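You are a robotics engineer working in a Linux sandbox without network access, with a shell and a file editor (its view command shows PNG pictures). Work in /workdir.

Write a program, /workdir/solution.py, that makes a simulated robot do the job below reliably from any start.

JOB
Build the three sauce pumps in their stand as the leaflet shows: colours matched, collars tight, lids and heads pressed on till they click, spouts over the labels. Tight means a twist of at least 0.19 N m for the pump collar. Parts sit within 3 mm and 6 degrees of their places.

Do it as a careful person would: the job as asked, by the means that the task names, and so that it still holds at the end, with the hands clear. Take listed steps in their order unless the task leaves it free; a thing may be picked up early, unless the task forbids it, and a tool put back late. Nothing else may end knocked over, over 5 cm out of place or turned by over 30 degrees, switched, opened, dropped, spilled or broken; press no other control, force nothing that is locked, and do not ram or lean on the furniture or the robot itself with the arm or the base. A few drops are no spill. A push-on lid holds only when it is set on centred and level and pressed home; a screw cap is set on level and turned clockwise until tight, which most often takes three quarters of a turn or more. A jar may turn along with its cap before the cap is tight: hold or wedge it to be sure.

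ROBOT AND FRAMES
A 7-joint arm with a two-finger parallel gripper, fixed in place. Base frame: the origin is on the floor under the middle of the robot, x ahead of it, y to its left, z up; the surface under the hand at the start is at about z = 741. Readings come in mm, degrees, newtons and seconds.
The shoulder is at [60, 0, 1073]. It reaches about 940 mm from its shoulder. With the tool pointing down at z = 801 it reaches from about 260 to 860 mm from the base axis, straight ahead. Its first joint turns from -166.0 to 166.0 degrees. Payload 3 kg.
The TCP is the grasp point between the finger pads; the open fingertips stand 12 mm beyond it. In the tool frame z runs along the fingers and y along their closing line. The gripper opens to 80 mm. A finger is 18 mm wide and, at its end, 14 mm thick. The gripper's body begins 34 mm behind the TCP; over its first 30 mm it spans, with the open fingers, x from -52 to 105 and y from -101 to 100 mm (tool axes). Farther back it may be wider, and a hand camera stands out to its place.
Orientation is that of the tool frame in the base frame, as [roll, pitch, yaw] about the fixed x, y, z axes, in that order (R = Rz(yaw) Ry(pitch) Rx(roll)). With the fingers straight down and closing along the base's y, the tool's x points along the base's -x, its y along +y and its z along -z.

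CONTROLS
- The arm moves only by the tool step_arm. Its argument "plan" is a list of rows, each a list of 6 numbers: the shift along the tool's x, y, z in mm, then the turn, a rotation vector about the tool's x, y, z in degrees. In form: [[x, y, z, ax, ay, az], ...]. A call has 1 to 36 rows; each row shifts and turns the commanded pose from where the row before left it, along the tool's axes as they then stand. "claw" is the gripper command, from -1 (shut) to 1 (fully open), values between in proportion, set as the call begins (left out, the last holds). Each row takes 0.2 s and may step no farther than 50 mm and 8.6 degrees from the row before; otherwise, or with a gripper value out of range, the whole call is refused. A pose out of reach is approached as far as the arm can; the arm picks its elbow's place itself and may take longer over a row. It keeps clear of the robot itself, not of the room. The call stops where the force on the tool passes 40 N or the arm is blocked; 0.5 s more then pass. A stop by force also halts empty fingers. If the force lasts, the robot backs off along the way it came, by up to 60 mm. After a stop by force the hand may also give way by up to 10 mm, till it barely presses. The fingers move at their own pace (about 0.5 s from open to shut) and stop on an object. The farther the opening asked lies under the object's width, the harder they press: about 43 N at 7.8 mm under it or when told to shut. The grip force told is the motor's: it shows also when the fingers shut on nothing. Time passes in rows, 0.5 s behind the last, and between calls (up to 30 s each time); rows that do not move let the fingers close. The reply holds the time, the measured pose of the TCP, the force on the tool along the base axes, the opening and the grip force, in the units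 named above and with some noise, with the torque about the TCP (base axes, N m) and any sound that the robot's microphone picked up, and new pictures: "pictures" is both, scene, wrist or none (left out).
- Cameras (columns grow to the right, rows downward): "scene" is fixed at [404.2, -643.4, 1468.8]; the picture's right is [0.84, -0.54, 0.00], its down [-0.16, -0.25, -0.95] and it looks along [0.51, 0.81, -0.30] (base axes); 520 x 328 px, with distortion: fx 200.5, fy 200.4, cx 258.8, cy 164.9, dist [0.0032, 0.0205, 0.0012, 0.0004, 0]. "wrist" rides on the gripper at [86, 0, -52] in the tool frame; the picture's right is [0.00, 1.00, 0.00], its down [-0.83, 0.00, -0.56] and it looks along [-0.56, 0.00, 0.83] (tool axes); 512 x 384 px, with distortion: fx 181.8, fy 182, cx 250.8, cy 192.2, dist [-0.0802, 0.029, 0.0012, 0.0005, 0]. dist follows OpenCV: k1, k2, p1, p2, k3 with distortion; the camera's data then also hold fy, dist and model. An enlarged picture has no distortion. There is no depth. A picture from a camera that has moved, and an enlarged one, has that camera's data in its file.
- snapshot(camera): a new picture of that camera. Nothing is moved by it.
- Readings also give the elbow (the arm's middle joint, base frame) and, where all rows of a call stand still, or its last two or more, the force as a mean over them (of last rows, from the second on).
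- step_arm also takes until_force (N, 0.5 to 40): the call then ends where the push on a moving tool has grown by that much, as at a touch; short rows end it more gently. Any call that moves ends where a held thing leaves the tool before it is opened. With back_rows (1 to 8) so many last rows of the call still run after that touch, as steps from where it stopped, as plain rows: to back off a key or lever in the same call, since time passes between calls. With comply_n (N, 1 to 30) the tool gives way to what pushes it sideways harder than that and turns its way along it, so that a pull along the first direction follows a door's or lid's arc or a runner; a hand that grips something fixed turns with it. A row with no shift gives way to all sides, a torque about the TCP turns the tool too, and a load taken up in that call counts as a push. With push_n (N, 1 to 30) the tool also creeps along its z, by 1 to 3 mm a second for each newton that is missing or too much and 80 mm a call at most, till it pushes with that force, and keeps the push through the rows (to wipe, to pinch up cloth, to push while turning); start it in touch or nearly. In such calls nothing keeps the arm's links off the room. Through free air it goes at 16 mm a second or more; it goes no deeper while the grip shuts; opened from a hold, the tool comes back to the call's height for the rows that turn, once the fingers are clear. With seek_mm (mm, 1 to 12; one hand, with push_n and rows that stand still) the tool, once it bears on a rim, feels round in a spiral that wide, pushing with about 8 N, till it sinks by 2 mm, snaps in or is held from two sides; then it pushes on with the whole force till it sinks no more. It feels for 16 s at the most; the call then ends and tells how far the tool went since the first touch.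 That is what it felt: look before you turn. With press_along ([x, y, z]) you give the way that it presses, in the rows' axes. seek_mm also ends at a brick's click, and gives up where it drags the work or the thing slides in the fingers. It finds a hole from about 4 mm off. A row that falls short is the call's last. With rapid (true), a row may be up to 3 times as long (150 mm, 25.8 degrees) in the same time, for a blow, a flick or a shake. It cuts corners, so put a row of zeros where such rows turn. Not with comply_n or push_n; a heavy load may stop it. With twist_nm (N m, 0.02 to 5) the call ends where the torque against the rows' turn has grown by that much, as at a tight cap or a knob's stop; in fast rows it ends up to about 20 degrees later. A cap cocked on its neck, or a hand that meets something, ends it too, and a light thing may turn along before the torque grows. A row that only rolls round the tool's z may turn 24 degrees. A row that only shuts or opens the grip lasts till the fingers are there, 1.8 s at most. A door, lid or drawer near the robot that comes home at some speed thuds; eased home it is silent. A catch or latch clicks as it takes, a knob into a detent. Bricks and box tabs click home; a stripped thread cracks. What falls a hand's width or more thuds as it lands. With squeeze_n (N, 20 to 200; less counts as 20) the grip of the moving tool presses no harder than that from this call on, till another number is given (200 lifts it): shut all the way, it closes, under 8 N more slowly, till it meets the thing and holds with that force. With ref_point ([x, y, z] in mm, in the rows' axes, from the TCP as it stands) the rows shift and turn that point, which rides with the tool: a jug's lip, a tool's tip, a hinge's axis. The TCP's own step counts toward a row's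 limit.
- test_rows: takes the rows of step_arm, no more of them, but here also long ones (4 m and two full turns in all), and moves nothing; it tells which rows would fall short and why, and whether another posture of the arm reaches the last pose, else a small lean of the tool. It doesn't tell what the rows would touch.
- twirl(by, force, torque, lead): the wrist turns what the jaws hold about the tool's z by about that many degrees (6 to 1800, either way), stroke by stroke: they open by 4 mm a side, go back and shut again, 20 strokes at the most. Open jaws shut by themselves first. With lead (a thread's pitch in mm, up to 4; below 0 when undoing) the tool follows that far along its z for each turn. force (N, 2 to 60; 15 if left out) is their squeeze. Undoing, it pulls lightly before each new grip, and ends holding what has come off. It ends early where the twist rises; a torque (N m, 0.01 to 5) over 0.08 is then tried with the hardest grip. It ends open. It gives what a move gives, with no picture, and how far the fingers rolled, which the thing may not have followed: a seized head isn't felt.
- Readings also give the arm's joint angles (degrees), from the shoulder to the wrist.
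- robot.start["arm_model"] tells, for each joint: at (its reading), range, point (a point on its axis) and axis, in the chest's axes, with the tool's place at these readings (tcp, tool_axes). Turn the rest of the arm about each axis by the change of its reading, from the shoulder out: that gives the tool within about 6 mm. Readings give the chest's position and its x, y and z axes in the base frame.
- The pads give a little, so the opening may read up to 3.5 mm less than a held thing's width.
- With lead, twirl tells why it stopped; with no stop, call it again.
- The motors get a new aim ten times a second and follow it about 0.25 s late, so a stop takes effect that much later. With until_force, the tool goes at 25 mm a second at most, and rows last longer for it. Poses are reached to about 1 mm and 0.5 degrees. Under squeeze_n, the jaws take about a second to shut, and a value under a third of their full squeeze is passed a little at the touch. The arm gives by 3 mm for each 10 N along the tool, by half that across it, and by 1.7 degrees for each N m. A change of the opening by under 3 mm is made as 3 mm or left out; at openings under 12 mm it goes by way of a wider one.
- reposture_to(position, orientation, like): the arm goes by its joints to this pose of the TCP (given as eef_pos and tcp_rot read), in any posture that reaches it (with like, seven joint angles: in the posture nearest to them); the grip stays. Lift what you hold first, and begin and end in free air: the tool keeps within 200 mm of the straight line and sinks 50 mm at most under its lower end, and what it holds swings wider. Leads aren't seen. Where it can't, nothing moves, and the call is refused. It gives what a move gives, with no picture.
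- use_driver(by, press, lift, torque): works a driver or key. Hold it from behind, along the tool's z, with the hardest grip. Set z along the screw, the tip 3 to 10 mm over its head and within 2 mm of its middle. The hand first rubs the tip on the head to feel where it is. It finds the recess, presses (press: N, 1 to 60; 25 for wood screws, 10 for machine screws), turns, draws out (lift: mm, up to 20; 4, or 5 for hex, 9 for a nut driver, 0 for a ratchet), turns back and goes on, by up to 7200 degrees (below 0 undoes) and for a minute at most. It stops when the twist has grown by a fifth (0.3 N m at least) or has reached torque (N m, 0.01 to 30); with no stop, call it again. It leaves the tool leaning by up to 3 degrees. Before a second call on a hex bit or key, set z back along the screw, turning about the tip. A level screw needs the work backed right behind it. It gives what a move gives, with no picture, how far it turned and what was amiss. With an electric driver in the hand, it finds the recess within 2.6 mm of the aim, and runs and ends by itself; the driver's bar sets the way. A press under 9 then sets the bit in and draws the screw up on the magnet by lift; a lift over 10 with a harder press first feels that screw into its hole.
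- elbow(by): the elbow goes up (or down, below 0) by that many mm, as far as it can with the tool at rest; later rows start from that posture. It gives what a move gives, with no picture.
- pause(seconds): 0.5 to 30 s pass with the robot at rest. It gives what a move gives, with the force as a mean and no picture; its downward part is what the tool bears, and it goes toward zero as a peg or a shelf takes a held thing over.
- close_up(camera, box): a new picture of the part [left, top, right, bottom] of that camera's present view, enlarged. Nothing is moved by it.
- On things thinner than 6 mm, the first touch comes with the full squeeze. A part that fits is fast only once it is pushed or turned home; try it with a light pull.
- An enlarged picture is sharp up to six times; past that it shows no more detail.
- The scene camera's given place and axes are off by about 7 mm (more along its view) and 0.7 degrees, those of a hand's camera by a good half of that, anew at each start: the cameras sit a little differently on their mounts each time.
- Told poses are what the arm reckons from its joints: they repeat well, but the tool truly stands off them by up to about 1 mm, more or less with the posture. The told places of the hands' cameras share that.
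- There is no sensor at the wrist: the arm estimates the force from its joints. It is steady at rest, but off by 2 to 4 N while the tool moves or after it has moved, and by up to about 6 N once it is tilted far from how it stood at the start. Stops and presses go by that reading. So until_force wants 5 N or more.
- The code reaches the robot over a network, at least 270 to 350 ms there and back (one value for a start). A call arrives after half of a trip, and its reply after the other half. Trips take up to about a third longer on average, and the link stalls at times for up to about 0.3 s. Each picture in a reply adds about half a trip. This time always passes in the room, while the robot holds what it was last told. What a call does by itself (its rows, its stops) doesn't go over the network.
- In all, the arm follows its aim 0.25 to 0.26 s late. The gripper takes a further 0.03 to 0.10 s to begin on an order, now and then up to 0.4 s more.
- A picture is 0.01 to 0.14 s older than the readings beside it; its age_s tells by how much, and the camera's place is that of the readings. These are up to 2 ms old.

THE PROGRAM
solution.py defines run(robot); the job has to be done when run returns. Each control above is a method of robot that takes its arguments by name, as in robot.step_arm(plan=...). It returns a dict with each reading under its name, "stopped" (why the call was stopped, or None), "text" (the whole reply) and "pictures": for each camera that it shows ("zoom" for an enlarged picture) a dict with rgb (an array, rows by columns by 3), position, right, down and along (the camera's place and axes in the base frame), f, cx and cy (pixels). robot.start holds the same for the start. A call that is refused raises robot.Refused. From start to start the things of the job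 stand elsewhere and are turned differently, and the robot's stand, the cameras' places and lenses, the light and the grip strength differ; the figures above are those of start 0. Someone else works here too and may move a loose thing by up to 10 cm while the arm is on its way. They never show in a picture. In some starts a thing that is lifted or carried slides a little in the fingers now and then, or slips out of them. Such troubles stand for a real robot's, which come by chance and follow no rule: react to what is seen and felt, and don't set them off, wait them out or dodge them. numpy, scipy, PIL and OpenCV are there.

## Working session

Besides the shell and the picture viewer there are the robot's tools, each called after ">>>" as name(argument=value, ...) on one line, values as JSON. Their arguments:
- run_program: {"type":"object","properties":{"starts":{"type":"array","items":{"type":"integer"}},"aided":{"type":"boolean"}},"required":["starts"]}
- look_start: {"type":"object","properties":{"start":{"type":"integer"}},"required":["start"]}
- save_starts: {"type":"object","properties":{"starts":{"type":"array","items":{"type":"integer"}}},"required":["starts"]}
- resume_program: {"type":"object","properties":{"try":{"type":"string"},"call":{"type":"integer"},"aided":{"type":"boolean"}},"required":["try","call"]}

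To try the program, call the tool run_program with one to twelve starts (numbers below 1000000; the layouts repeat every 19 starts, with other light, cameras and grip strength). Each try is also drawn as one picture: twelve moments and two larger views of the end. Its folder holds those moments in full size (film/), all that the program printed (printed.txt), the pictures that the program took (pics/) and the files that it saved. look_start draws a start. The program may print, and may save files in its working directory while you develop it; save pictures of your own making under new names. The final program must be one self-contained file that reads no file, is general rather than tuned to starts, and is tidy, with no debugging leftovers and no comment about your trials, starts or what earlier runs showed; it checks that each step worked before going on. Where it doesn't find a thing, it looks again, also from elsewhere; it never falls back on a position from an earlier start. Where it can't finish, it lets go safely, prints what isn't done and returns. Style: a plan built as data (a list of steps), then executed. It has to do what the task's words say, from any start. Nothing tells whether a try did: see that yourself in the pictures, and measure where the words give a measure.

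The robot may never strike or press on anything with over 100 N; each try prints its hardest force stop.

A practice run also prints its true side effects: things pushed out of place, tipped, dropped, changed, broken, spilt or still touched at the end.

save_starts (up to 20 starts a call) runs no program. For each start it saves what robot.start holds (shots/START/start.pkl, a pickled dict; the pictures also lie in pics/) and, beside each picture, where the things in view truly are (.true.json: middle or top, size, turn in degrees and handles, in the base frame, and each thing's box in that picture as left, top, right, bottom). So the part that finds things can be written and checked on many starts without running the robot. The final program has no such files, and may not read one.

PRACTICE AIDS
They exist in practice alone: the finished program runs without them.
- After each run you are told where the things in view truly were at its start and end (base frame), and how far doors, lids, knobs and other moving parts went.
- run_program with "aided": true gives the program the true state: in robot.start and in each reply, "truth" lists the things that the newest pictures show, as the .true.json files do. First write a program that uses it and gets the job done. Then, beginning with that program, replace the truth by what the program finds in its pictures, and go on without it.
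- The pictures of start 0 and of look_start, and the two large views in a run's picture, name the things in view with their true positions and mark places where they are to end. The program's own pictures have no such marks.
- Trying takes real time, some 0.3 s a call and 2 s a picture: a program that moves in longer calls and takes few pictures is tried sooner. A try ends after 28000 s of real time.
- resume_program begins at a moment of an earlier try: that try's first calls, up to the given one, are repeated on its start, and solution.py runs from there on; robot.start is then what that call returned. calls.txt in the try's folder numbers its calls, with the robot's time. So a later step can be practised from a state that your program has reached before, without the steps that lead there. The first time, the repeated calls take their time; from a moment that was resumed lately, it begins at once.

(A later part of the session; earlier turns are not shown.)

>>> run_program(starts=[4,5,6,7,8,9,10,11], aided=true)

```text
start 4: the program ran to its end; ended at 64 s after 82 calls; force stops 0; side effects: none; picture: runs/016_start4/film.png
truly, at the start (base frame, mm): sauce stand middle [340.0, 483.0, 768.0], turned -44.0 degrees; tomato jar middle [10.0, 686.0, 792.0], turned 101.0 degrees; pump barrel middle [157.0, 486.0, 802.0], turned 126.0 degrees; pump plunger middle [339.0, 209.0, 797.0], turned -50.0 degrees; mustard jar middle [103.0, 584.0, 792.0], turned 75.0 degrees; pump barrel middle [3.0, 441.0, 802.0], turned 106.0 degrees; pump plunger middle [378.0, 163.0, 797.0], turned -50.0 degrees; barbecue jar middle [157.0, 840.0, 792.0], turned 127.0 degrees; pump barrel middle [203.0, 403.0, 802.0], turned -159.0 degrees; pump plunger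 middle [416.0, 117.0, 797.0], turned -50.0 degrees; tomato jar lid middle [460.0, 230.0, 757.0], turned -48.0 degrees; pump collar middle [483.0, 544.0, 757.0], turned -112.0 degrees; tomato pump head middle [423.0, 574.0, 756.0], turned 137.0 degrees; mustard jar lid middle [561.0, 308.0, 757.0], turned -51.0 degrees; pump collar middle [362.0, 316.0, 757.0], turned 136.0 degrees; mustard pump head middle [548.0, 116.0, 756.0], turned 119.0 degrees
truly, at the end (base frame, mm): sauce stand middle [340.0, 483.0, 768.0], turned -44.0 degrees; tomato jar middle [10.0, 686.0, 792.0], turned 101.0 degrees; pump barrel middle [157.0, 486.0, 802.0], turned 126.0 degrees; pump plunger middle [339.0, 209.0, 797.0], turned -50.0 degrees; mustard jar middle [103.0, 584.0, 792.0], turned 75.0 degrees; pump barrel middle [3.0, 441.0, 802.0], turned 106.0 degrees; pump plunger middle [378.0, 163.0, 797.0], turned -50.0 degrees; barbecue jar middle [157.0, 840.0, 792.0], turned 127.0 degrees; pump barrel middle [203.0, 403.0, 802.0], turned -159.0 degrees; pump plunger middle [416.0, 117.0, 797.0], turned -50.0 degrees; tomato jar lid middle [460.0, 230.0, 757.0], turned -48.0 degrees; pump collar middle [483.0, 544.0, 757.0], turned -112.0 degrees; tomato pump head middle [423.0, 574.0, 756.0], turned 137.0 degrees; mustard jar lid middle [561.0, 308.0, 757.0], turned -51.0 degrees; pump collar middle [362.0, 316.0, 757.0], turned 136.0 degrees; mustard pump head middle [548.0, 116.0, 756.0], turned 119.0 degrees

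start 5: the program ran to its end; ended at 69 s after 82 calls; force stops 0; side effects: none; picture: runs/016_start5/film.png
truly, at the start (base frame, mm): sauce stand middle [514.0, 469.0, 764.0], turned -52.0 degrees; tomato jar middle [232.0, 761.0, 788.0], turned 138.0 degrees; pump barrel middle [144.0, 715.0, 798.0], turned -53.0 degrees; pump plunger middle [457.0, 185.0, 793.0], turned -42.0 degrees; mustard jar middle [332.0, 520.0, 788.0], turned 28.0 degrees; pump barrel middle [265.0, 360.0, 798.0], turned 39.0 degrees; pump plunger middle [502.0, 145.0, 793.0], turned -42.0 degrees; barbecue jar middle [396.0, 782.0, 788.0], turned -34.0 degrees; pump barrel middle [217.0, 415.0, 798.0], turned -99.0 degrees; pump plunger middle [547.0, 105.0, 793.0], turned -42.0 degrees; tomato jar lid middle [589.0, 205.0, 753.0], turned 43.0 degrees; pump collar middle [649.0, 508.0, 753.0], turned 66.0 degrees; tomato pump head middle [415.0, 397.0, 752.0], turned -78.0 degrees; mustard jar lid middle [716.0, 306.0, 753.0], turned -94.0 degrees; pump collar middle [515.0, 686.0, 753.0], turned -152.0 degrees; mustard pump head middle [598.0, 5.0, 752.0], turned 119.0 degrees
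truly, at the end (base frame, mm): sauce stand middle [514.0, 469.0, 764.0], turned -52.0 degrees; tomato jar middle [232.0, 761.0, 788.0], turned 138.0 degrees; pump barrel middle [144.0, 715.0, 798.0], turned -53.0 degrees; pump plunger middle [457.0, 185.0, 793.0], turned -42.0 degrees; mustard jar middle [332.0, 520.0, 788.0], turned 28.0 degrees; pump barrel middle [265.0, 360.0, 798.0], turned 39.0 degrees; pump plunger middle [502.0, 145.0, 793.0], turned -42.0 degrees; barbecue jar middle [396.0, 782.0, 788.0], turned -34.0 degrees; pump barrel middle [217.0, 415.0, 798.0], turned -99.0 degrees; pump plunger middle [547.0, 105.0, 793.0], turned -42.0 degrees; tomato jar lid middle [589.0, 205.0, 753.0], turned 43.0 degrees; pump collar middle [649.0, 508.0, 753.0], turned 66.0 degrees; tomato pump head middle [415.0, 397.0, 752.0], turned -78.0 degrees; mustard jar lid middle [716.0, 306.0, 753.0], turned -94.0 degrees; pump collar middle [515.0, 686.0, 753.0], turned -152.0 degrees; mustard pump head middle [598.0, 5.0, 752.0], turned 119.0 degrees

start 6: the program ran to its end; ended at 62 s after 82 calls; force stops 0; side effects: none; picture: runs/016_start6/film.png
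truly, at the start (base frame, mm): sauce stand middle [384.0, 508.0, 773.0], turned -48.0 degrees; tomato jar middle [101.0, 801.0, 797.0], turned 29.0 degrees; pump barrel middle [278.0, 353.0, 806.0], turned -178.0 degrees; pump plunger middle [342.0, 261.0, 802.0], turned -63.0 degrees; mustard jar middle [135.0, 658.0, 797.0], turned 179.0 degrees; pump barrel middle [379.0, 761.0, 806.0], turned -67.0 degrees; pump plunger middle [369.0, 207.0, 802.0], turned -63.0 degrees; barbecue jar middle [257.0, 792.0, 797.0], turned -20.0 degrees; pump barrel middle [32.0, 512.0, 806.0], turned 167.0 degrees; pump plunger middle [396.0, 154.0, 802.0], turned -63.0 degrees; tomato jar lid middle [493.0, 249.0, 762.0], turned 136.0 degrees; pump collar middle [524.0, 572.0, 762.0], turned 119.0 degrees; tomato pump head middle [207.0, 467.0, 760.0], turned 148.0 degrees; mustard jar lid middle [597.0, 367.0, 762.0], turned 128.0 degrees; pump collar middle [325.0, 405.0, 762.0], turned -67.0 degrees; mustard pump head middle [208.0, 383.0, 760.0], turned -38.0 degrees
truly, at the end (base frame, mm): sauce stand middle [384.0, 508.0, 773.0], turned -48.0 degrees; tomato jar middle [101.0, 801.0, 797.0], turned 29.0 degrees; pump barrel middle [278.0, 353.0, 806.0], turned -178.0 degrees; pump plunger middle [342.0, 261.0, 802.0], turned -63.0 degrees; mustard jar middle [135.0, 658.0, 797.0], turned 179.0 degrees; pump barrel middle [379.0, 761.0, 806.0], turned -67.0 degrees; pump plunger middle [369.0, 207.0, 802.0], turned -63.0 degrees; barbecue jar middle [257.0, 792.0, 797.0], turned -20.0 degrees; pump barrel middle [32.0, 512.0, 806.0], turned 167.0 degrees; pump plunger middle [396.0, 154.0, 802.0], turned -63.0 degrees; tomato jar lid middle [493.0, 249.0, 762.0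], turned 136.0 degrees; pump collar middle [524.0, 572.0, 762.0], turned 119.0 degrees; tomato pump head middle [207.0, 467.0, 760.0], turned 148.0 degrees; mustard jar lid middle [597.0, 367.0, 762.0], turned 128.0 degrees; pump collar middle [325.0, 405.0, 762.0], turned -67.0 degrees; mustard pump head middle [208.0, 383.0, 760.0], turned -38.0 degrees

start 7: the program ran to its end; ended at 64 s after 82 calls; force stops 0; side effects: none; picture: runs/016_start7/film.png
truly, at the start (base frame, mm): sauce stand middle [506.0, 376.0, 762.0], turned -45.0 degrees; tomato jar middle [193.0, 536.0, 786.0], turned -126.0 degrees; pump barrel middle [258.0, 238.0, 795.0], turned -175.0 degrees; pump plunger middle [491.0, 90.0, 791.0], turned -43.0 degrees; mustard jar middle [213.0, 741.0, 786.0], turned -25.0 degrees; pump barrel middle [400.0, 679.0, 795.0], turned -21.0 degrees; pump plunger middle [534.0, 49.0, 791.0], turned -43.0 degrees; barbecue jar middle [318.0, 566.0, 786.0], turned -42.0 degrees; pump barrel middle [267.0, 361.0, 795.0], turned 96.0 degrees; pump plunger middle [578.0, 8.0, 791.0], turned -43.0 degrees; tomato jar lid middle [611.0, 112.0, 751.0], turned 51.0 degrees; pump collar middle [548.0, 484.0, 751.0], turned 118.0 degrees; tomato pump head middle [261.0, 472.0, 750.0], turned 116.0 degrees; mustard jar lid middle [810.0, 328.0, 751.0], turned -82.0 degrees; pump collar middle [342.0, 336.0, 751.0], turned 17.0 degrees; mustard pump head middle [360.0, 182.0, 750.0], turned -126.0 degrees
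truly, at the end (base frame, mm): sauce stand middle [506.0, 376.0, 762.0], turned -45.0 degrees; tomato jar middle [193.0, 536.0, 786.0], turned -126.0 degrees; pump barrel middle [258.0, 238.0, 795.0], turned -175.0 degrees; pump plunger middle [491.0, 90.0, 791.0], turned -43.0 degrees; mustard jar middle [213.0, 741.0, 786.0], turned -25.0 degrees; pump barrel middle [400.0, 679.0, 795.0], turned -21.0 degrees; pump plunger middle [534.0, 49.0, 791.0], turned -43.0 degrees; barbecue jar middle [318.0, 566.0, 786.0], turned -42.0 degrees; pump barrel middle [267.0, 361.0, 795.0], turned 96.0 degrees; pump plunger middle [578.0, 8.0, 791.0], turned -43.0 degrees; tomato jar lid middle [611.0, 112.0, 751.0], turned 51.0 degrees; pump collar middle [548.0, 484.0, 751.0], turned 118.0 degrees; tomato pump head middle [261.0, 472.0, 750.0], turned 116.0 degrees; mustard jar lid middle [810.0, 328.0, 751.0], turned -82.0 degrees; pump collar middle [342.0, 336.0, 751.0], turned 17.0 degrees; mustard pump head middle [360.0, 182.0, 750.0], turned -126.0 degrees

start 8: the program ran to its end; ended at 64 s after 82 calls; force stops 0; side effects: none; picture: runs/016_start8/film.png
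truly, at the start (base frame, mm): sauce stand middle [395.0, 496.0, 772.0], turned -39.0 degrees; tomato jar middle [35.0, 753.0, 796.0], turned 18.0 degrees; pump barrel middle [278.0, 406.0, 805.0], turned 178.0 degrees; pump plunger middle [438.0, 192.0, 801.0], turned -55.0 degrees; mustard jar middle [89.0, 621.0, 796.0], turned -39.0 degrees; pump barrel middle [378.0, 705.0, 805.0], turned -60.0 degrees; pump plunger middle [472.0, 142.0, 801.0], turned -55.0 degrees; barbecue jar middle [182.0, 676.0, 796.0], turned -52.0 degrees; pump barrel middle [267.0, 800.0, 805.0], turned -150.0 degrees; pump plunger middle [506.0, 93.0, 801.0], turned -55.0 degrees; tomato jar lid middle [568.0, 239.0, 761.0], turned -46.0 degrees; pump collar middle [485.0, 572.0, 761.0], turned 26.0 degrees; tomato pump head middle [196.0, 342.0, 760.0], turned 68.0 degrees; mustard jar lid middle [687.0, 423.0, 761.0], turned -22.0 degrees; pump collar middle [467.0, 310.0, 761.0], turned -33.0 degrees; mustard pump head middle [371.0, 278.0, 760.0], turned 150.0 degrees
truly, at the end (base frame, mm): sauce stand middle [395.0, 496.0, 772.0], turned -39.0 degrees; tomato jar middle [35.0, 753.0, 796.0], turned 18.0 degrees; pump barrel middle [278.0, 406.0, 805.0], turned 178.0 degrees; pump plunger middle [438.0, 192.0, 801.0], turned -55.0 degrees; mustard jar middle [89.0, 621.0, 796.0], turned -39.0 degrees; pump barrel middle [378.0, 705.0, 805.0], turned -60.0 degrees; pump plunger middle [472.0, 142.0, 801.0], turned -55.0 degrees; barbecue jar middle [182.0, 676.0, 796.0], turned -52.0 degrees; pump barrel middle [267.0, 800.0, 805.0], turned -150.0 degrees; pump plunger middle [506.0, 93.0, 801.0], turned -55.0 degrees; tomato jar lid middle [568.0, 239.0, 761.0], turned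 -46.0 degrees; pump collar middle [485.0, 572.0, 761.0], turned 26.0 degrees; tomato pump head middle [196.0, 342.0, 760.0], turned 68.0 degrees; mustard jar lid middle [687.0, 423.0, 761.0], turned -22.0 degrees; pump collar middle [467.0, 310.0, 761.0], turned -33.0 degrees; mustard pump head middle [371.0, 278.0, 760.0], turned 150.0 degrees

start 9: the program ran to its end; ended at 69 s after 82 calls; force stops 0; side effects: none; picture: runs/016_start9/film.png
truly, at the start (base frame, mm): sauce stand middle [546.0, 441.0, 763.0], turned -51.0 degrees; tomato jar middle [499.0, 683.0, 787.0], turned 36.0 degrees; pump barrel middle [188.0, 473.0, 796.0], turned -106.0 degrees; pump plunger middle [471.0, 216.0, 792.0], turned -50.0 degrees; mustard jar middle [314.0, 718.0, 787.0], turned 101.0 degrees; pump barrel middle [163.0, 675.0, 796.0], turned 157.0 degrees; pump plunger middle [509.0, 170.0, 792.0], turned -50.0 degrees; barbecue jar middle [608.0, 553.0, 787.0], turned -49.0 degrees; pump barrel middle [313.0, 544.0, 796.0], turned -9.0 degrees; pump plunger middle [548.0, 124.0, 792.0], turned -50.0 degrees; tomato jar lid middle [628.0, 172.0, 752.0], turned -141.0 degrees; pump collar middle [665.0, 459.0, 752.0], turned 155.0 degrees; tomato pump head middle [317.0, 309.0, 750.0], turned -149.0 degrees; mustard jar lid middle [738.0, 287.0, 752.0], turned 97.0 degrees; pump collar middle [352.0, 372.0, 752.0], turned -25.0 degrees; mustard pump head middle [409.0, 271.0, 750.0], turned -42.0 degrees
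truly, at the end (base frame, mm): sauce stand middle [546.0, 441.0, 763.0], turned -51.0 degrees; tomato jar middle [499.0, 683.0, 787.0], turned 36.0 degrees; pump barrel middle [188.0, 473.0, 796.0], turned -106.0 degrees; pump plunger middle [471.0, 216.0, 792.0], turned -50.0 degrees; mustard jar middle [314.0, 718.0, 787.0], turned 101.0 degrees; pump barrel middle [163.0, 675.0, 796.0], turned 157.0 degrees; pump plunger middle [509.0, 170.0, 792.0], turned -50.0 degrees; barbecue jar middle [608.0, 553.0, 787.0], turned -49.0 degrees; pump barrel middle [313.0, 544.0, 796.0], turned -9.0 degrees; pump plunger middle [548.0, 124.0, 792.0], turned -50.0 degrees; tomato jar lid middle [628.0, 172.0, 752.0], turned -141.0 degrees; pump collar middle [665.0, 459.0, 752.0], turned 155.0 degrees; tomato pump head middle [317.0, 309.0, 750.0], turned -149.0 degrees; mustard jar lid middle [738.0, 287.0, 752.0], turned 97.0 degrees; pump collar middle [352.0, 372.0, 752.0], turned -25.0 degrees; mustard pump head middle [409.0, 271.0, 750.0], turned -42.0 degrees

start 10: the program ran to its end; ended at 70 s after 82 calls; force stops 0; side effects: none; picture: runs/016_start10/film.png
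truly, at the start (base frame, mm): sauce stand middle [583.0, 286.0, 772.0], turned -88.0 degrees; tomato jar middle [549.0, 767.0, 796.0], turned 117.0 degrees; pump barrel middle [436.0, 408.0, 805.0], turned -142.0 degrees; pump plunger middle [335.0, 90.0, 801.0], turned -78.0 degrees; mustard jar middle [452.0, 523.0, 796.0], turned 19.0 degrees; pump barrel middle [289.0, 480.0, 805.0], turned 179.0 degrees; pump plunger middle [347.0, 31.0, 801.0], turned -78.0 degrees; barbecue jar middle [697.0, 540.0, 796.0], turned 130.0 degrees; pump barrel middle [349.0, 690.0, 805.0], turned -3.0 degrees; pump plunger middle [359.0, -27.0, 801.0], turned -78.0 degrees; tomato jar lid middle [376.0, -137.0, 761.0], turned -49.0 degrees; pump collar middle [453.0, 237.0, 761.0], turned 17.0 degrees; tomato pump head middle [348.0, 286.0, 759.0], turned -80.0 degrees; mustard jar lid middle [506.0, -50.0, 761.0], turned 76.0 degrees; pump collar middle [472.0, 332.0, 761.0], turned 59.0 degrees; mustard pump head middle [462.0, 163.0, 759.0], turned -98.0 degrees
truly, at the end (base frame, mm): sauce stand middle [583.0, 286.0, 772.0], turned -88.0 degrees; tomato jar middle [549.0, 767.0, 796.0], turned 117.0 degrees; pump barrel middle [436.0, 408.0, 805.0], turned -142.0 degrees; pump plunger middle [335.0, 90.0, 801.0], turned -78.0 degrees; mustard jar middle [452.0, 523.0, 796.0], turned 19.0 degrees; pump barrel middle [289.0, 480.0, 805.0], turned 179.0 degrees; pump plunger middle [347.0, 31.0, 801.0], turned -78.0 degrees; barbecue jar middle [697.0, 540.0, 796.0], turned 130.0 degrees; pump barrel middle [349.0, 690.0, 805.0], turned -3.0 degrees; pump plunger middle [359.0, -27.0, 801.0], turned -78.0 degrees; tomato jar lid middle [376.0, -137.0, 761.0], turned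 -49.0 degrees; pump collar middle [453.0, 237.0, 761.0], turned 17.0 degrees; tomato pump head middle [348.0, 286.0, 759.0], turned -80.0 degrees; mustard jar lid middle [506.0, -50.0, 761.0], turned 76.0 degrees; pump collar middle [472.0, 332.0, 761.0], turned 59.0 degrees; mustard pump head middle [462.0, 163.0, 759.0], turned -98.0 degrees

start 11: the program ran to its end; ended at 62 s after 82 calls; force stops 0; side effects: none; picture: runs/016_start11/film.png
truly, at the start (base frame, mm): sauce stand middle [486.0, 496.0, 770.0], turned -41.0 degrees; tomato jar middle [205.0, 834.0, 794.0], turned -25.0 degrees; pump barrel middle [124.0, 660.0, 803.0], turned 71.0 degrees; pump plunger middle [455.0, 259.0, 799.0], turned -36.0 degrees; mustard jar middle [18.0, 666.0, 794.0], turned -128.0 degrees; pump barrel middle [204.0, 610.0, 803.0], turned 126.0 degrees; pump plunger middle [504.0, 224.0, 799.0], turned -36.0 degrees; barbecue jar middle [276.0, 663.0, 794.0], turned -145.0 degrees; pump barrel middle [345.0, 727.0, 803.0], turned 0.0 degrees; pump plunger middle [553.0, 189.0, 799.0], turned -36.0 degrees; tomato jar lid middle [658.0, 237.0, 759.0], turned -40.0 degrees; pump collar middle [281.0, 523.0, 759.0], turned 46.0 degrees; tomato pump head middle [461.0, 370.0, 757.0], turned -131.0 degrees; mustard jar lid middle [745.0, 378.0, 759.0], turned -66.0 degrees; pump collar middle [341.0, 416.0, 759.0], turned 126.0 degrees; mustard pump head middle [340.0, 311.0, 757.0], turned -91.0 degrees
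truly, at the end (base frame, mm): sauce stand middle [486.0, 496.0, 770.0], turned -41.0 degrees; tomato jar middle [205.0, 834.0, 794.0], turned -25.0 degrees; pump barrel middle [124.0, 660.0, 803.0], turned 71.0 degrees; pump plunger middle [455.0, 259.0, 799.0], turned -36.0 degrees; mustard jar middle [18.0, 666.0, 794.0], turned -128.0 degrees; pump barrel middle [204.0, 610.0, 803.0], turned 126.0 degrees; pump plunger middle [504.0, 224.0, 799.0], turned -36.0 degrees; barbecue jar middle [276.0, 663.0, 794.0], turned -145.0 degrees; pump barrel middle [345.0, 727.0, 803.0], turned 0.0 degrees; pump plunger middle [553.0, 189.0, 799.0], turned -36.0 degrees; tomato jar lid middle [658.0, 237.0, 759.0], turned -40.0 degrees; pump collar middle [281.0, 523.0, 759.0], turned 46.0 degrees; tomato pump head middle [461.0, 370.0, 757.0], turned -131.0 degrees; mustard jar lid middle [745.0, 378.0, 759.0], turned -66.0 degrees; pump collar middle [341.0, 416.0, 759.0], turned 126.0 degrees; mustard pump head middle [340.0, 311.0, 757.0], turned -91.0 degrees
```

>>> run_program(starts=[12,13,14,15,16,17,18], aided=true)

```text
start 12: the program ran to its end; ended at 64 s after 82 calls; force stops 0; side effects: none; picture: runs/017_start12/film.png
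truly, at the start (base frame, mm): sauce stand middle [517.0, 463.0, 773.0], turned -36.0 degrees; tomato jar middle [119.0, 647.0, 797.0], turned -18.0 degrees; pump barrel middle [295.0, 686.0, 806.0], turned -114.0 degrees; pump plunger middle [553.0, 225.0, 802.0], turned -37.0 degrees; mustard jar middle [255.0, 599.0, 797.0], turned -37.0 degrees; pump barrel middle [96.0, 465.0, 806.0], turned -165.0 degrees; pump plunger middle [601.0, 188.0, 802.0], turned -37.0 degrees; barbecue jar middle [472.0, 672.0, 797.0], turned -47.0 degrees; pump barrel middle [344.0, 757.0, 806.0], turned 18.0 degrees; pump plunger middle [649.0, 152.0, 802.0], turned -37.0 degrees; tomato jar lid middle [692.0, 266.0, 762.0], turned -177.0 degrees; pump collar middle [460.0, 342.0, 762.0], turned -138.0 degrees; tomato pump head middle [356.0, 394.0, 761.0], turned 33.0 degrees; mustard jar lid middle [813.0, 344.0, 762.0], turned 114.0 degrees; pump collar middle [304.0, 491.0, 762.0], turned 59.0 degrees; mustard pump head middle [625.0, 549.0, 761.0], turned 86.0 degrees
truly, at the end (base frame, mm): sauce stand middle [517.0, 463.0, 773.0], turned -36.0 degrees; tomato jar middle [119.0, 647.0, 797.0], turned -18.0 degrees; pump barrel middle [295.0, 686.0, 806.0], turned -114.0 degrees; pump plunger middle [553.0, 225.0, 802.0], turned -37.0 degrees; mustard jar middle [255.0, 599.0, 797.0], turned -37.0 degrees; pump barrel middle [96.0, 465.0, 806.0], turned -165.0 degrees; pump plunger middle [601.0, 188.0, 802.0], turned -37.0 degrees; barbecue jar middle [472.0, 672.0, 797.0], turned -47.0 degrees; pump barrel middle [344.0, 757.0, 806.0], turned 18.0 degrees; pump plunger middle [649.0, 152.0, 802.0], turned -37.0 degrees; tomato jar lid middle [692.0, 266.0, 762.0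], turned -177.0 degrees; pump collar middle [460.0, 342.0, 762.0], turned -138.0 degrees; tomato pump head middle [356.0, 394.0, 761.0], turned 33.0 degrees; mustard jar lid middle [813.0, 344.0, 762.0], turned 114.0 degrees; pump collar middle [304.0, 491.0, 762.0], turned 59.0 degrees; mustard pump head middle [625.0, 549.0, 761.0], turned 86.0 degrees

start 13: the program ran to its end; ended at 66 s after 82 calls; force stops 0; side effects: none; picture: runs/017_start13/film.png
truly, at the start (base frame, mm): sauce stand middle [516.0, 563.0, 757.0], turned 125.0 degrees; tomato jar middle [106.0, 733.0, 781.0], turned -39.0 degrees; pump barrel middle [295.0, 580.0, 790.0], turned 66.0 degrees; pump plunger middle [482.0, 219.0, 786.0], turned -50.0 degrees; mustard jar middle [224.0, 648.0, 781.0], turned -54.0 degrees; pump barrel middle [343.0, 543.0, 790.0], turned -12.0 degrees; pump plunger middle [521.0, 173.0, 786.0], turned -50.0 degrees; barbecue jar middle [346.0, 766.0, 781.0], turned -107.0 degrees; pump barrel middle [87.0, 519.0, 790.0], turned 173.0 degrees; pump plunger middle [560.0, 128.0, 786.0], turned -50.0 degrees; tomato jar lid middle [650.0, 84.0, 746.0], turned 132.0 degrees; pump collar middle [386.0, 314.0, 746.0], turned 68.0 degrees; tomato pump head middle [505.0, 342.0, 744.0], turned 39.0 degrees; mustard jar lid middle [697.0, 357.0, 746.0], turned 87.0 degrees; pump collar middle [384.0, 458.0, 746.0], turned 161.0 degrees; mustard pump head middle [773.0, 181.0, 744.0], turned -6.0 degrees
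truly, at the end (base frame, mm): sauce stand middle [516.0, 563.0, 757.0], turned 125.0 degrees; tomato jar middle [106.0, 733.0, 781.0], turned -39.0 degrees; pump barrel middle [295.0, 580.0, 790.0], turned 66.0 degrees; pump plunger middle [482.0, 219.0, 786.0], turned -50.0 degrees; mustard jar middle [224.0, 648.0, 781.0], turned -54.0 degrees; pump barrel middle [343.0, 543.0, 790.0], turned -12.0 degrees; pump plunger middle [521.0, 173.0, 786.0], turned -50.0 degrees; barbecue jar middle [346.0, 766.0, 781.0], turned -107.0 degrees; pump barrel middle [87.0, 519.0, 790.0], turned 173.0 degrees; pump plunger middle [560.0, 128.0, 786.0], turned -50.0 degrees; tomato jar lid middle [650.0, 84.0, 746.0], turned 132.0 degrees; pump collar middle [386.0, 314.0, 746.0], turned 68.0 degrees; tomato pump head middle [505.0, 342.0, 744.0], turned 39.0 degrees; mustard jar lid middle [697.0, 357.0, 746.0], turned 87.0 degrees; pump collar middle [384.0, 458.0, 746.0], turned 161.0 degrees; mustard pump head middle [773.0, 181.0, 744.0], turned -6.0 degrees

start 14: the program ran to its end; ended at 62 s after 82 calls; force stops 0; side effects: none; picture: runs/017_start14/film.png
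truly, at the start (base frame, mm): sauce stand middle [493.0, 441.0, 755.0], turned -42.0 degrees; tomato jar middle [162.0, 752.0, 779.0], turned -99.0 degrees; pump barrel middle [122.0, 608.0, 788.0], turned -58.0 degrees; pump plunger middle [509.0, 194.0, 784.0], turned -39.0 degrees; mustard jar middle [48.0, 666.0, 779.0], turned 87.0 degrees; pump barrel middle [135.0, 415.0, 788.0], turned -1.0 degrees; pump plunger middle [556.0, 156.0, 784.0], turned -39.0 degrees; barbecue jar middle [296.0, 628.0, 779.0], turned 33.0 degrees; pump barrel middle [422.0, 724.0, 788.0], turned 159.0 degrees; pump plunger middle [603.0, 119.0, 784.0], turned -39.0 degrees; tomato jar lid middle [718.0, 11.0, 744.0], turned -128.0 degrees; pump collar middle [609.0, 533.0, 744.0], turned 42.0 degrees; tomato pump head middle [375.0, 384.0, 743.0], turned -80.0 degrees; mustard jar lid middle [715.0, 270.0, 744.0], turned -143.0 degrees; pump collar middle [544.0, 592.0, 744.0], turned 156.0 degrees; mustard pump head middle [536.0, 84.0, 743.0], turned 50.0 degrees
truly, at the end (base frame, mm): sauce stand middle [493.0, 441.0, 755.0], turned -42.0 degrees; tomato jar middle [162.0, 752.0, 779.0], turned -99.0 degrees; pump barrel middle [122.0, 608.0, 788.0], turned -58.0 degrees; pump plunger middle [509.0, 194.0, 784.0], turned -39.0 degrees; mustard jar middle [48.0, 666.0, 779.0], turned 87.0 degrees; pump barrel middle [135.0, 415.0, 788.0], turned -1.0 degrees; pump plunger middle [556.0, 156.0, 784.0], turned -39.0 degrees; barbecue jar middle [296.0, 628.0, 779.0], turned 33.0 degrees; pump barrel middle [422.0, 724.0, 788.0], turned 159.0 degrees; pump plunger middle [603.0, 119.0, 784.0], turned -39.0 degrees; tomato jar lid middle [718.0, 11.0, 744.0], turned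 -128.0 degrees; pump collar middle [609.0, 533.0, 744.0], turned 42.0 degrees; tomato pump head middle [375.0, 384.0, 743.0], turned -80.0 degrees; mustard jar lid middle [715.0, 270.0, 744.0], turned -143.0 degrees; pump collar middle [544.0, 592.0, 744.0], turned 156.0 degrees; mustard pump head middle [536.0, 84.0, 743.0], turned 50.0 degrees

start 15: the program ran to its end; ended at 67 s after 82 calls; force stops 0; side effects: none; picture: runs/017_start15/film.png
truly, at the start (base frame, mm): sauce stand middle [532.0, 488.0, 764.0], turned -48.0 degrees; tomato jar middle [396.0, 844.0, 788.0], turned 63.0 degrees; pump barrel middle [309.0, 549.0, 797.0], turned 46.0 degrees; pump plunger middle [465.0, 196.0, 793.0], turned -35.0 degrees; mustard jar middle [270.0, 699.0, 788.0], turned -76.0 degrees; pump barrel middle [126.0, 723.0, 797.0], turned 115.0 degrees; pump plunger middle [515.0, 161.0, 793.0], turned -35.0 degrees; barbecue jar middle [569.0, 628.0, 788.0], turned 145.0 degrees; pump barrel middle [298.0, 611.0, 797.0], turned 132.0 degrees; pump plunger middle [564.0, 127.0, 793.0], turned -35.0 degrees; tomato jar lid middle [665.0, 173.0, 753.0], turned -37.0 degrees; pump collar middle [406.0, 464.0, 753.0], turned -71.0 degrees; tomato pump head middle [317.0, 352.0, 752.0], turned -140.0 degrees; mustard jar lid middle [692.0, 318.0, 753.0], turned 129.0 degrees; pump collar middle [470.0, 326.0, 753.0], turned -87.0 degrees; mustard pump head middle [589.0, 259.0, 752.0], turned -129.0 degrees
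truly, at the end (base frame, mm): sauce stand middle [532.0, 488.0, 764.0], turned -48.0 degrees; tomato jar middle [396.0, 844.0, 788.0], turned 63.0 degrees; pump barrel middle [309.0, 549.0, 797.0], turned 46.0 degrees; pump plunger middle [465.0, 196.0, 793.0], turned -35.0 degrees; mustard jar middle [270.0, 699.0, 788.0], turned -76.0 degrees; pump barrel middle [126.0, 723.0, 797.0], turned 115.0 degrees; pump plunger middle [515.0, 161.0, 793.0], turned -35.0 degrees; barbecue jar middle [569.0, 628.0, 788.0], turned 145.0 degrees; pump barrel middle [298.0, 611.0, 797.0], turned 132.0 degrees; pump plunger middle [564.0, 127.0, 793.0], turned -35.0 degrees; tomato jar lid middle [665.0, 173.0, 753.0], turned -37.0 degrees; pump collar middle [406.0, 464.0, 753.0], turned -71.0 degrees; tomato pump head middle [317.0, 352.0, 752.0], turned -140.0 degrees; mustard jar lid middle [692.0, 318.0, 753.0], turned 129.0 degrees; pump collar middle [470.0, 326.0, 753.0], turned -87.0 degrees; mustard pump head middle [589.0, 259.0, 752.0], turned -129.0 degrees

start 16: the program ran to its end; ended at 67 s after 82 calls; force stops 0; side effects: none; picture: runs/017_start16/film.png
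truly, at the start (base frame, mm): sauce stand middle [479.0, 500.0, 756.0], turned -50.0 degrees; tomato jar middle [238.0, 849.0, 780.0], turned -60.0 degrees; pump barrel middle [347.0, 751.0, 789.0], turned -152.0 degrees; pump plunger middle [436.0, 180.0, 785.0], turned -30.0 degrees; mustard jar middle [22.0, 713.0, 780.0], turned -23.0 degrees; pump barrel middle [231.0, 412.0, 789.0], turned -179.0 degrees; pump plunger middle [488.0, 150.0, 785.0], turned -30.0 degrees; barbecue jar middle [263.0, 697.0, 780.0], turned -150.0 degrees; pump barrel middle [137.0, 755.0, 789.0], turned -89.0 degrees; pump plunger middle [540.0, 120.0, 785.0], turned -30.0 degrees; tomato jar lid middle [607.0, 231.0, 745.0], turned -50.0 degrees; pump collar middle [604.0, 554.0, 745.0], turned 27.0 degrees; tomato pump head middle [280.0, 366.0, 744.0], turned -51.0 degrees; mustard jar lid middle [711.0, 340.0, 745.0], turned -38.0 degrees; pump collar middle [551.0, 628.0, 745.0], turned -18.0 degrees; mustard pump head middle [341.0, 319.0, 744.0], turned -169.0 degrees
truly, at the end (base frame, mm): sauce stand middle [479.0, 500.0, 756.0], turned -50.0 degrees; tomato jar middle [238.0, 849.0, 780.0], turned -60.0 degrees; pump barrel middle [347.0, 751.0, 789.0], turned -152.0 degrees; pump plunger middle [436.0, 180.0, 785.0], turned -30.0 degrees; mustard jar middle [22.0, 713.0, 780.0], turned -23.0 degrees; pump barrel middle [231.0, 412.0, 789.0], turned -179.0 degrees; pump plunger middle [488.0, 150.0, 785.0], turned -30.0 degrees; barbecue jar middle [263.0, 697.0, 780.0], turned -150.0 degrees; pump barrel middle [137.0, 755.0, 789.0], turned -89.0 degrees; pump plunger middle [540.0, 120.0, 785.0], turned -30.0 degrees; tomato jar lid middle [607.0, 231.0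, 745.0], turned -50.0 degrees; pump collar middle [604.0, 554.0, 745.0], turned 27.0 degrees; tomato pump head middle [280.0, 366.0, 744.0], turned -51.0 degrees; mustard jar lid middle [711.0, 340.0, 745.0], turned -38.0 degrees; pump collar middle [551.0, 628.0, 745.0], turned -18.0 degrees; mustard pump head middle [341.0, 319.0, 744.0], turned -169.0 degrees

start 17: the program ran to its end; ended at 60 s after 82 calls; force stops 0; side effects: none; picture: runs/017_start17/film.png
truly, at the start (base frame, mm): sauce stand middle [203.0, 593.0, 761.0], turned -40.0 degrees; tomato jar middle [-138.0, 788.0, 785.0], turned 32.0 degrees; pump barrel middle [-20.0, 658.0, 794.0], turned 42.0 degrees; pump plunger middle [220.0, 307.0, 790.0], turned -39.0 degrees; mustard jar middle [-10.0, 764.0, 785.0], turned -41.0 degrees; pump barrel middle [18.0, 484.0, 794.0], turned 114.0 degrees; pump plunger middle [267.0, 269.0, 790.0], turned -39.0 degrees; barbecue jar middle [73.0, 858.0, 785.0], turned 161.0 degrees; pump barrel middle [273.0, 391.0, 794.0], turned 150.0 degrees; pump plunger middle [313.0, 231.0, 790.0], turned -39.0 degrees; tomato jar lid middle [383.0, 342.0, 750.0], turned -37.0 degrees; pump collar middle [84.0, 394.0, 750.0], turned 23.0 degrees; tomato pump head middle [91.0, 532.0, 748.0], turned 135.0 degrees; mustard jar lid middle [540.0, 554.0, 750.0], turned 74.0 degrees; pump collar middle [370.0, 453.0, 750.0], turned -133.0 degrees; mustard pump head middle [134.0, 284.0, 748.0], turned 36.0 degrees
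truly, at the end (base frame, mm): sauce stand middle [203.0, 593.0, 761.0], turned -40.0 degrees; tomato jar middle [-138.0, 788.0, 785.0], turned 32.0 degrees; pump barrel middle [-20.0, 658.0, 794.0], turned 42.0 degrees; pump plunger middle [220.0, 307.0, 790.0], turned -39.0 degrees; mustard jar middle [-10.0, 764.0, 785.0], turned -41.0 degrees; pump barrel middle [18.0, 484.0, 794.0], turned 114.0 degrees; pump plunger middle [267.0, 269.0, 790.0], turned -39.0 degrees; barbecue jar middle [73.0, 858.0, 785.0], turned 161.0 degrees; pump barrel middle [273.0, 391.0, 794.0], turned 150.0 degrees; pump plunger middle [313.0, 231.0, 790.0], turned -39.0 degrees; tomato jar lid middle [383.0, 342.0, 750.0], turned -37.0 degrees; pump collar middle [84.0, 394.0, 750.0], turned 23.0 degrees; tomato pump head middle [91.0, 532.0, 748.0], turned 135.0 degrees; mustard jar lid middle [540.0, 554.0, 750.0], turned 74.0 degrees; pump collar middle [370.0, 453.0, 750.0], turned -133.0 degrees; mustard pump head middle [134.0, 284.0, 748.0], turned 36.0 degrees

start 18: the program ran to its end; ended at 64 s after 82 calls; force stops 0; side effects: none; picture: runs/017_start18/film.png
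truly, at the start (base frame, mm): sauce stand middle [672.0, 104.0, 761.0], turned -80.0 degrees; tomato jar middle [733.0, 522.0, 785.0], turned -50.0 degrees; pump barrel middle [452.0, 501.0, 794.0], turned 146.0 degrees; pump plunger middle [484.0, -52.0, 790.0], turned -80.0 degrees; mustard jar middle [583.0, 337.0, 785.0], turned 166.0 degrees; pump barrel middle [574.0, 483.0, 794.0], turned -120.0 degrees; pump plunger middle [495.0, -111.0, 790.0], turned -80.0 degrees; barbecue jar middle [773.0, 342.0, 785.0], turned -97.0 degrees; pump barrel middle [388.0, 508.0, 794.0], turned 119.0 degrees; pump plunger middle [506.0, -170.0, 790.0], turned -80.0 degrees; tomato jar lid middle [642.0, -265.0, 750.0], turned -160.0 degrees; pump collar middle [463.0, 189.0, 750.0], turned -104.0 degrees; tomato pump head middle [817.0, 111.0, 749.0], turned -13.0 degrees; mustard jar lid middle [845.0, -75.0, 750.0], turned 107.0 degrees; pump collar middle [668.0, -153.0, 750.0], turned -53.0 degrees; mustard pump head middle [463.0, 50.0, 749.0], turned 126.0 degrees
truly, at the end (base frame, mm): sauce stand middle [672.0, 104.0, 761.0], turned -80.0 degrees; tomato jar middle [733.0, 522.0, 785.0], turned -50.0 degrees; pump barrel middle [452.0, 501.0, 794.0], turned 146.0 degrees; pump plunger middle [484.0, -52.0, 790.0], turned -80.0 degrees; mustard jar middle [583.0, 337.0, 785.0], turned 166.0 degrees; pump barrel middle [574.0, 483.0, 794.0], turned -120.0 degrees; pump plunger middle [495.0, -111.0, 790.0], turned -80.0 degrees; barbecue jar middle [773.0, 342.0, 785.0], turned -97.0 degrees; pump barrel middle [388.0, 508.0, 794.0], turned 119.0 degrees; pump plunger middle [506.0, -170.0, 790.0], turned -80.0 degrees; tomato jar lid middle [642.0, -265.0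, 750.0], turned -160.0 degrees; pump collar middle [463.0, 189.0, 750.0], turned -104.0 degrees; tomato pump head middle [817.0, 111.0, 749.0], turned -13.0 degrees; mustard jar lid middle [845.0, -75.0, 750.0], turned 107.0 degrees; pump collar middle [668.0, -153.0, 750.0], turned -53.0 degrees; mustard pump head middle [463.0, 50.0, 749.0], turned 126.0 degrees
```

```bash
cd /workdir && mkdir -p data && for d in runs/01[567]_start*; do n=${d##*start}; cp $d/pics.pkl data/s$n.pkl; done; ls -la data | head -30; df -h . | tail -1
cat > dev/show.py <<'E'
import sys,pickle,cv2,numpy as np
def mont(ims,n,out='v/a.png',sc=1,labels=None):
    ims=[cv2.resize(i,None,fx=sc,fy=sc,interpolation=cv2.INTER_CUBIC if sc>1 else cv2.INTER_AREA) for i in ims]
    ims=[np.dstack([i]*3) if i.ndim==2 else i for i in ims]
    H=max(i.shape[0] for i in ims);W=max(i.shape[1] for i in ims);o=[]
    for k,i in enumerate(ims):
        c=np.zeros((H,W,3),np.uint8);c[:i.shape[0],:i.shape[1]]=i
        if labels: cv2.putText(c,str(labels[k]),(3,12),0,0.45,(0,255,0),1)
        o.append(c)
    while len(o)%n:o.append(o[0]*0)
    cv2.imwrite(out,np.vstack([np.hstack(o[i:i+n]) for i in range(0,len(o),n)])[...,::-1])
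def load(n): return pickle.load(open(f'/workdir/data/s{n}.pkl','rb'))
E
python3 -c "
import sys; sys.path.insert(0,'dev')
from show import *
P=load(12)
print({k:(v if k not in('rgb','truth') else None) for k,v in P[0].items()})
print(P[0]['truth'][:2])
w=[p for p in P if p['tag'] in('start','wide')]
mont([p['rgb'] for p in w]+[p['rgb'] for p in P if p['tag']=='calwide'][:2],3)
"
```

```text
total 769888
drwxr-xr-x 2 agent agent     4096 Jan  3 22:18 .
drwxr-xr-x 9 agent agent     4096 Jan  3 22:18 ..
-rw-r--r-- 1 agent agent 41491945 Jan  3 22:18 s0.pkl
-rw-r--r-- 1 agent agent 41491945 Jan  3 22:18 s1.pkl
-rw-r--r-- 1 agent agent 41491942 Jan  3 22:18 s10.pkl
-rw-r--r-- 1 agent agent 41491945 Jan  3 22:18 s11.pkl
-rw-r--r-- 1 agent agent 41491951 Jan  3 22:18 s12.pkl
-rw-r--r-- 1 agent agent 41491942 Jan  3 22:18 s13.pkl
-rw-r--r-- 1 agent agent 41491942 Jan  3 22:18 s14.pkl
-rw-r--r-- 1 agent agent 41491945 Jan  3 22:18 s15.pkl
-rw-r--r-- 1 agent agent 41491945 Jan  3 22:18 s16.pkl
-rw-r--r-- 1 agent agent 41491942 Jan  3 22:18 s17.pkl
-rw-r--r-- 1 agent agent 41491945 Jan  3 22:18 s18.pkl
-rw-r--r-- 1 agent agent 41491942 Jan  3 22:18 s2.pkl
-rw-r--r-- 1 agent agent 41491942 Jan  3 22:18 s3.pkl
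-rw-r--r-- 1 agent agent 41491939 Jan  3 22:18 s4.pkl
-rw-r--r-- 1 agent agent 41491939 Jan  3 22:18 s5.pkl
-rw-r--r-- 1 agent agent 41491945 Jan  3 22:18 s6.pkl
-rw-r--r-- 1 agent agent 41491942 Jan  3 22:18 s7.pkl
-rw-r--r-- 1 agent agent 41491939 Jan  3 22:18 s8.pkl
-rw-r--r-- 1 agent agent 41491948 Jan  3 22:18 s9.pkl
/dev/vda        252G  3.5G   78G   5% /
{'position': array([  75.5,  404.5, 1095.7]), 'right': array([4.e-04, 1.e+00, 6.e-04]), 'down': array([ 8.271e-01, -6.000e-04,  5.622e-01]), 'along': array([ 5.622e-01,  2.000e-04, -8.271e-01]), 'f': 181.8, 'cx': 250.8, 'cy': 192.2, 'fy': 182.0, 'dist': array([-0.0802,  0.029 ,  0.0012,  0.0005,  0.    ]), 'model': 'radial', 'age_s': 0.021, 'rgb': None, 'tag': 'start', 'p': array([ 162.3,  405.5, 1044.2]), 'R': array([[-9.99998477e-01,  1.74532837e-03, -2.13741080e-19],
       [ 1.74532837e-03,  9.99998477e-01, -1.22464493e-16],
       [ 1.20370622e-35, -1.22464680e-16, -1.00000000e+00]]), 'q': [74.4, -20.7, 1.5, 144.7, 0.6, 56.0, 75.4], 'truth': None, 'cam': 'wrist'}
[{'name': 'sauce stand', 'centre': [517.0, 463.0, 773.0], 'size': [340.0, 112.0, 47.0], 'yaw': -36.0, 'tilt': 0, 'foot_top_z': [750.0, 797.0]}, {'name': 'tomato jar', 'centre': [119.0, 647.0, 797.0], 'size': [76.0, 76.0, 95.0], 'yaw': -18.0, 'tilt': 0, 'foot_top_z': [750.0, 845.0]}]
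```

View /workdir/v/a.png

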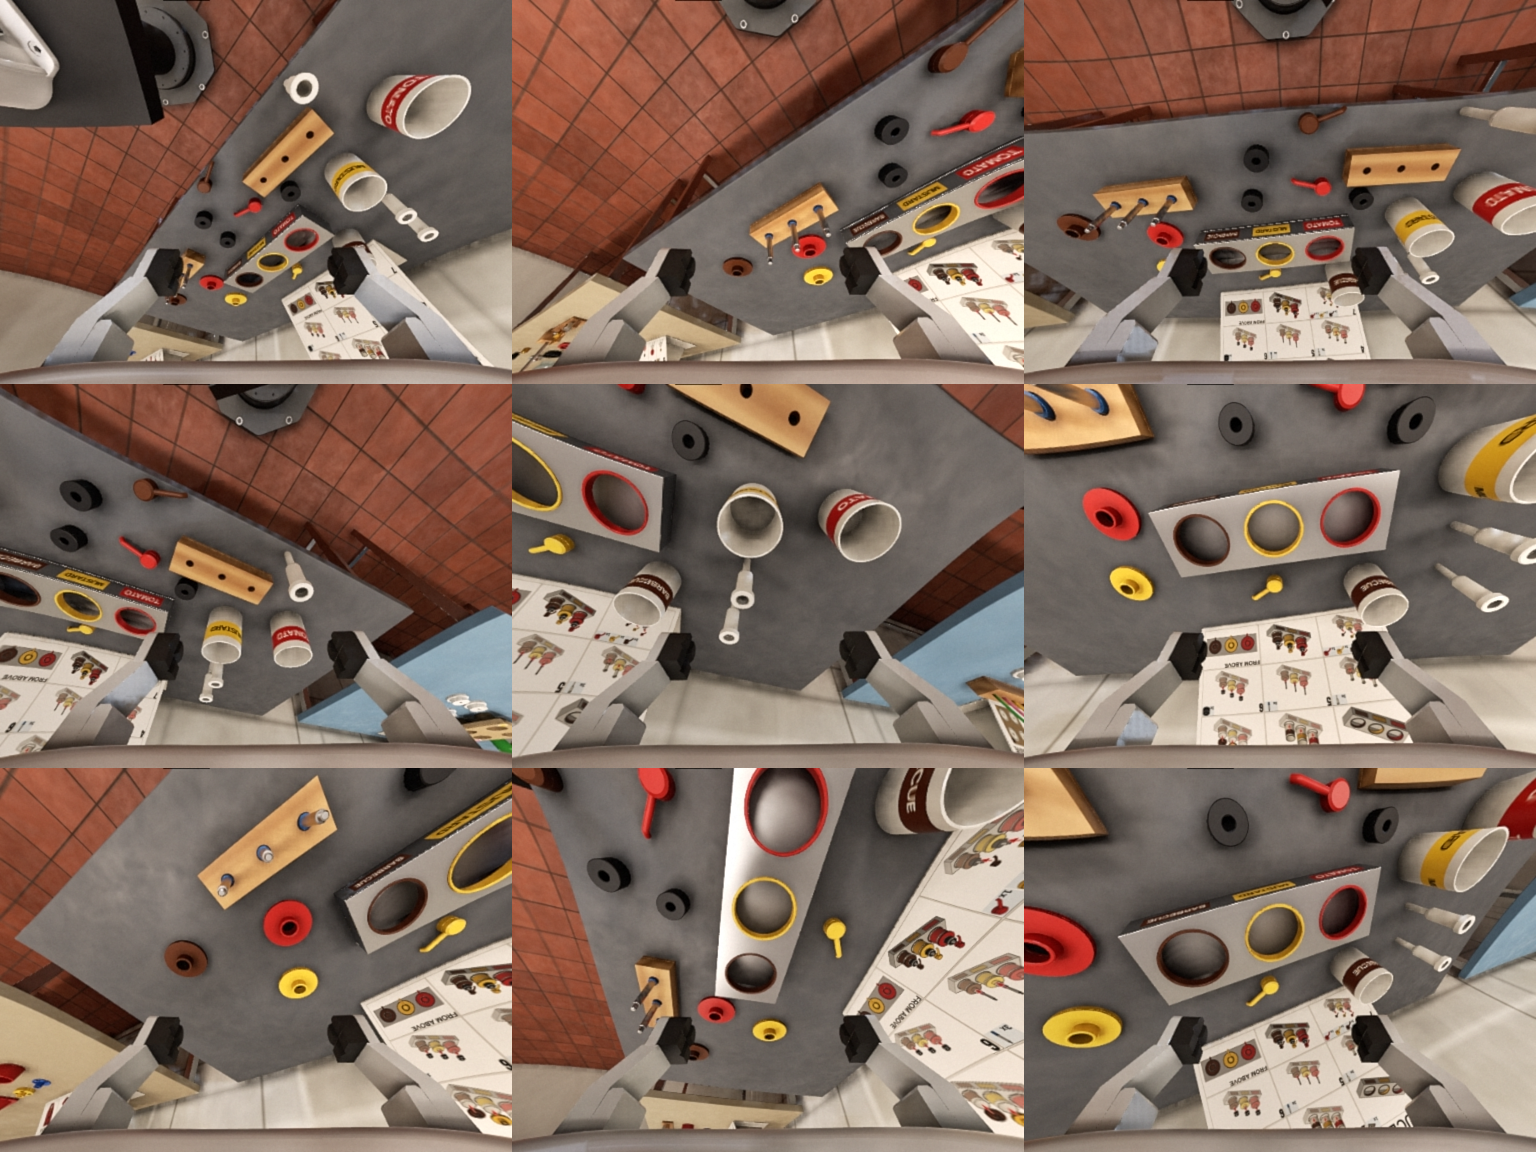

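```bash
cd /workdir && python3 -c "
import sys; sys.path.insert(0,'dev')
from show import *
ims=[]
for n in range(19):
    P=load(n)
    w=[p for p in P if p['tag'] in('wide',)]
    ims.append(w[4]['rgb'].copy())
mont(ims,5,sc=.72,labels=list(range(19)))
"
```

```text
(no output)
```

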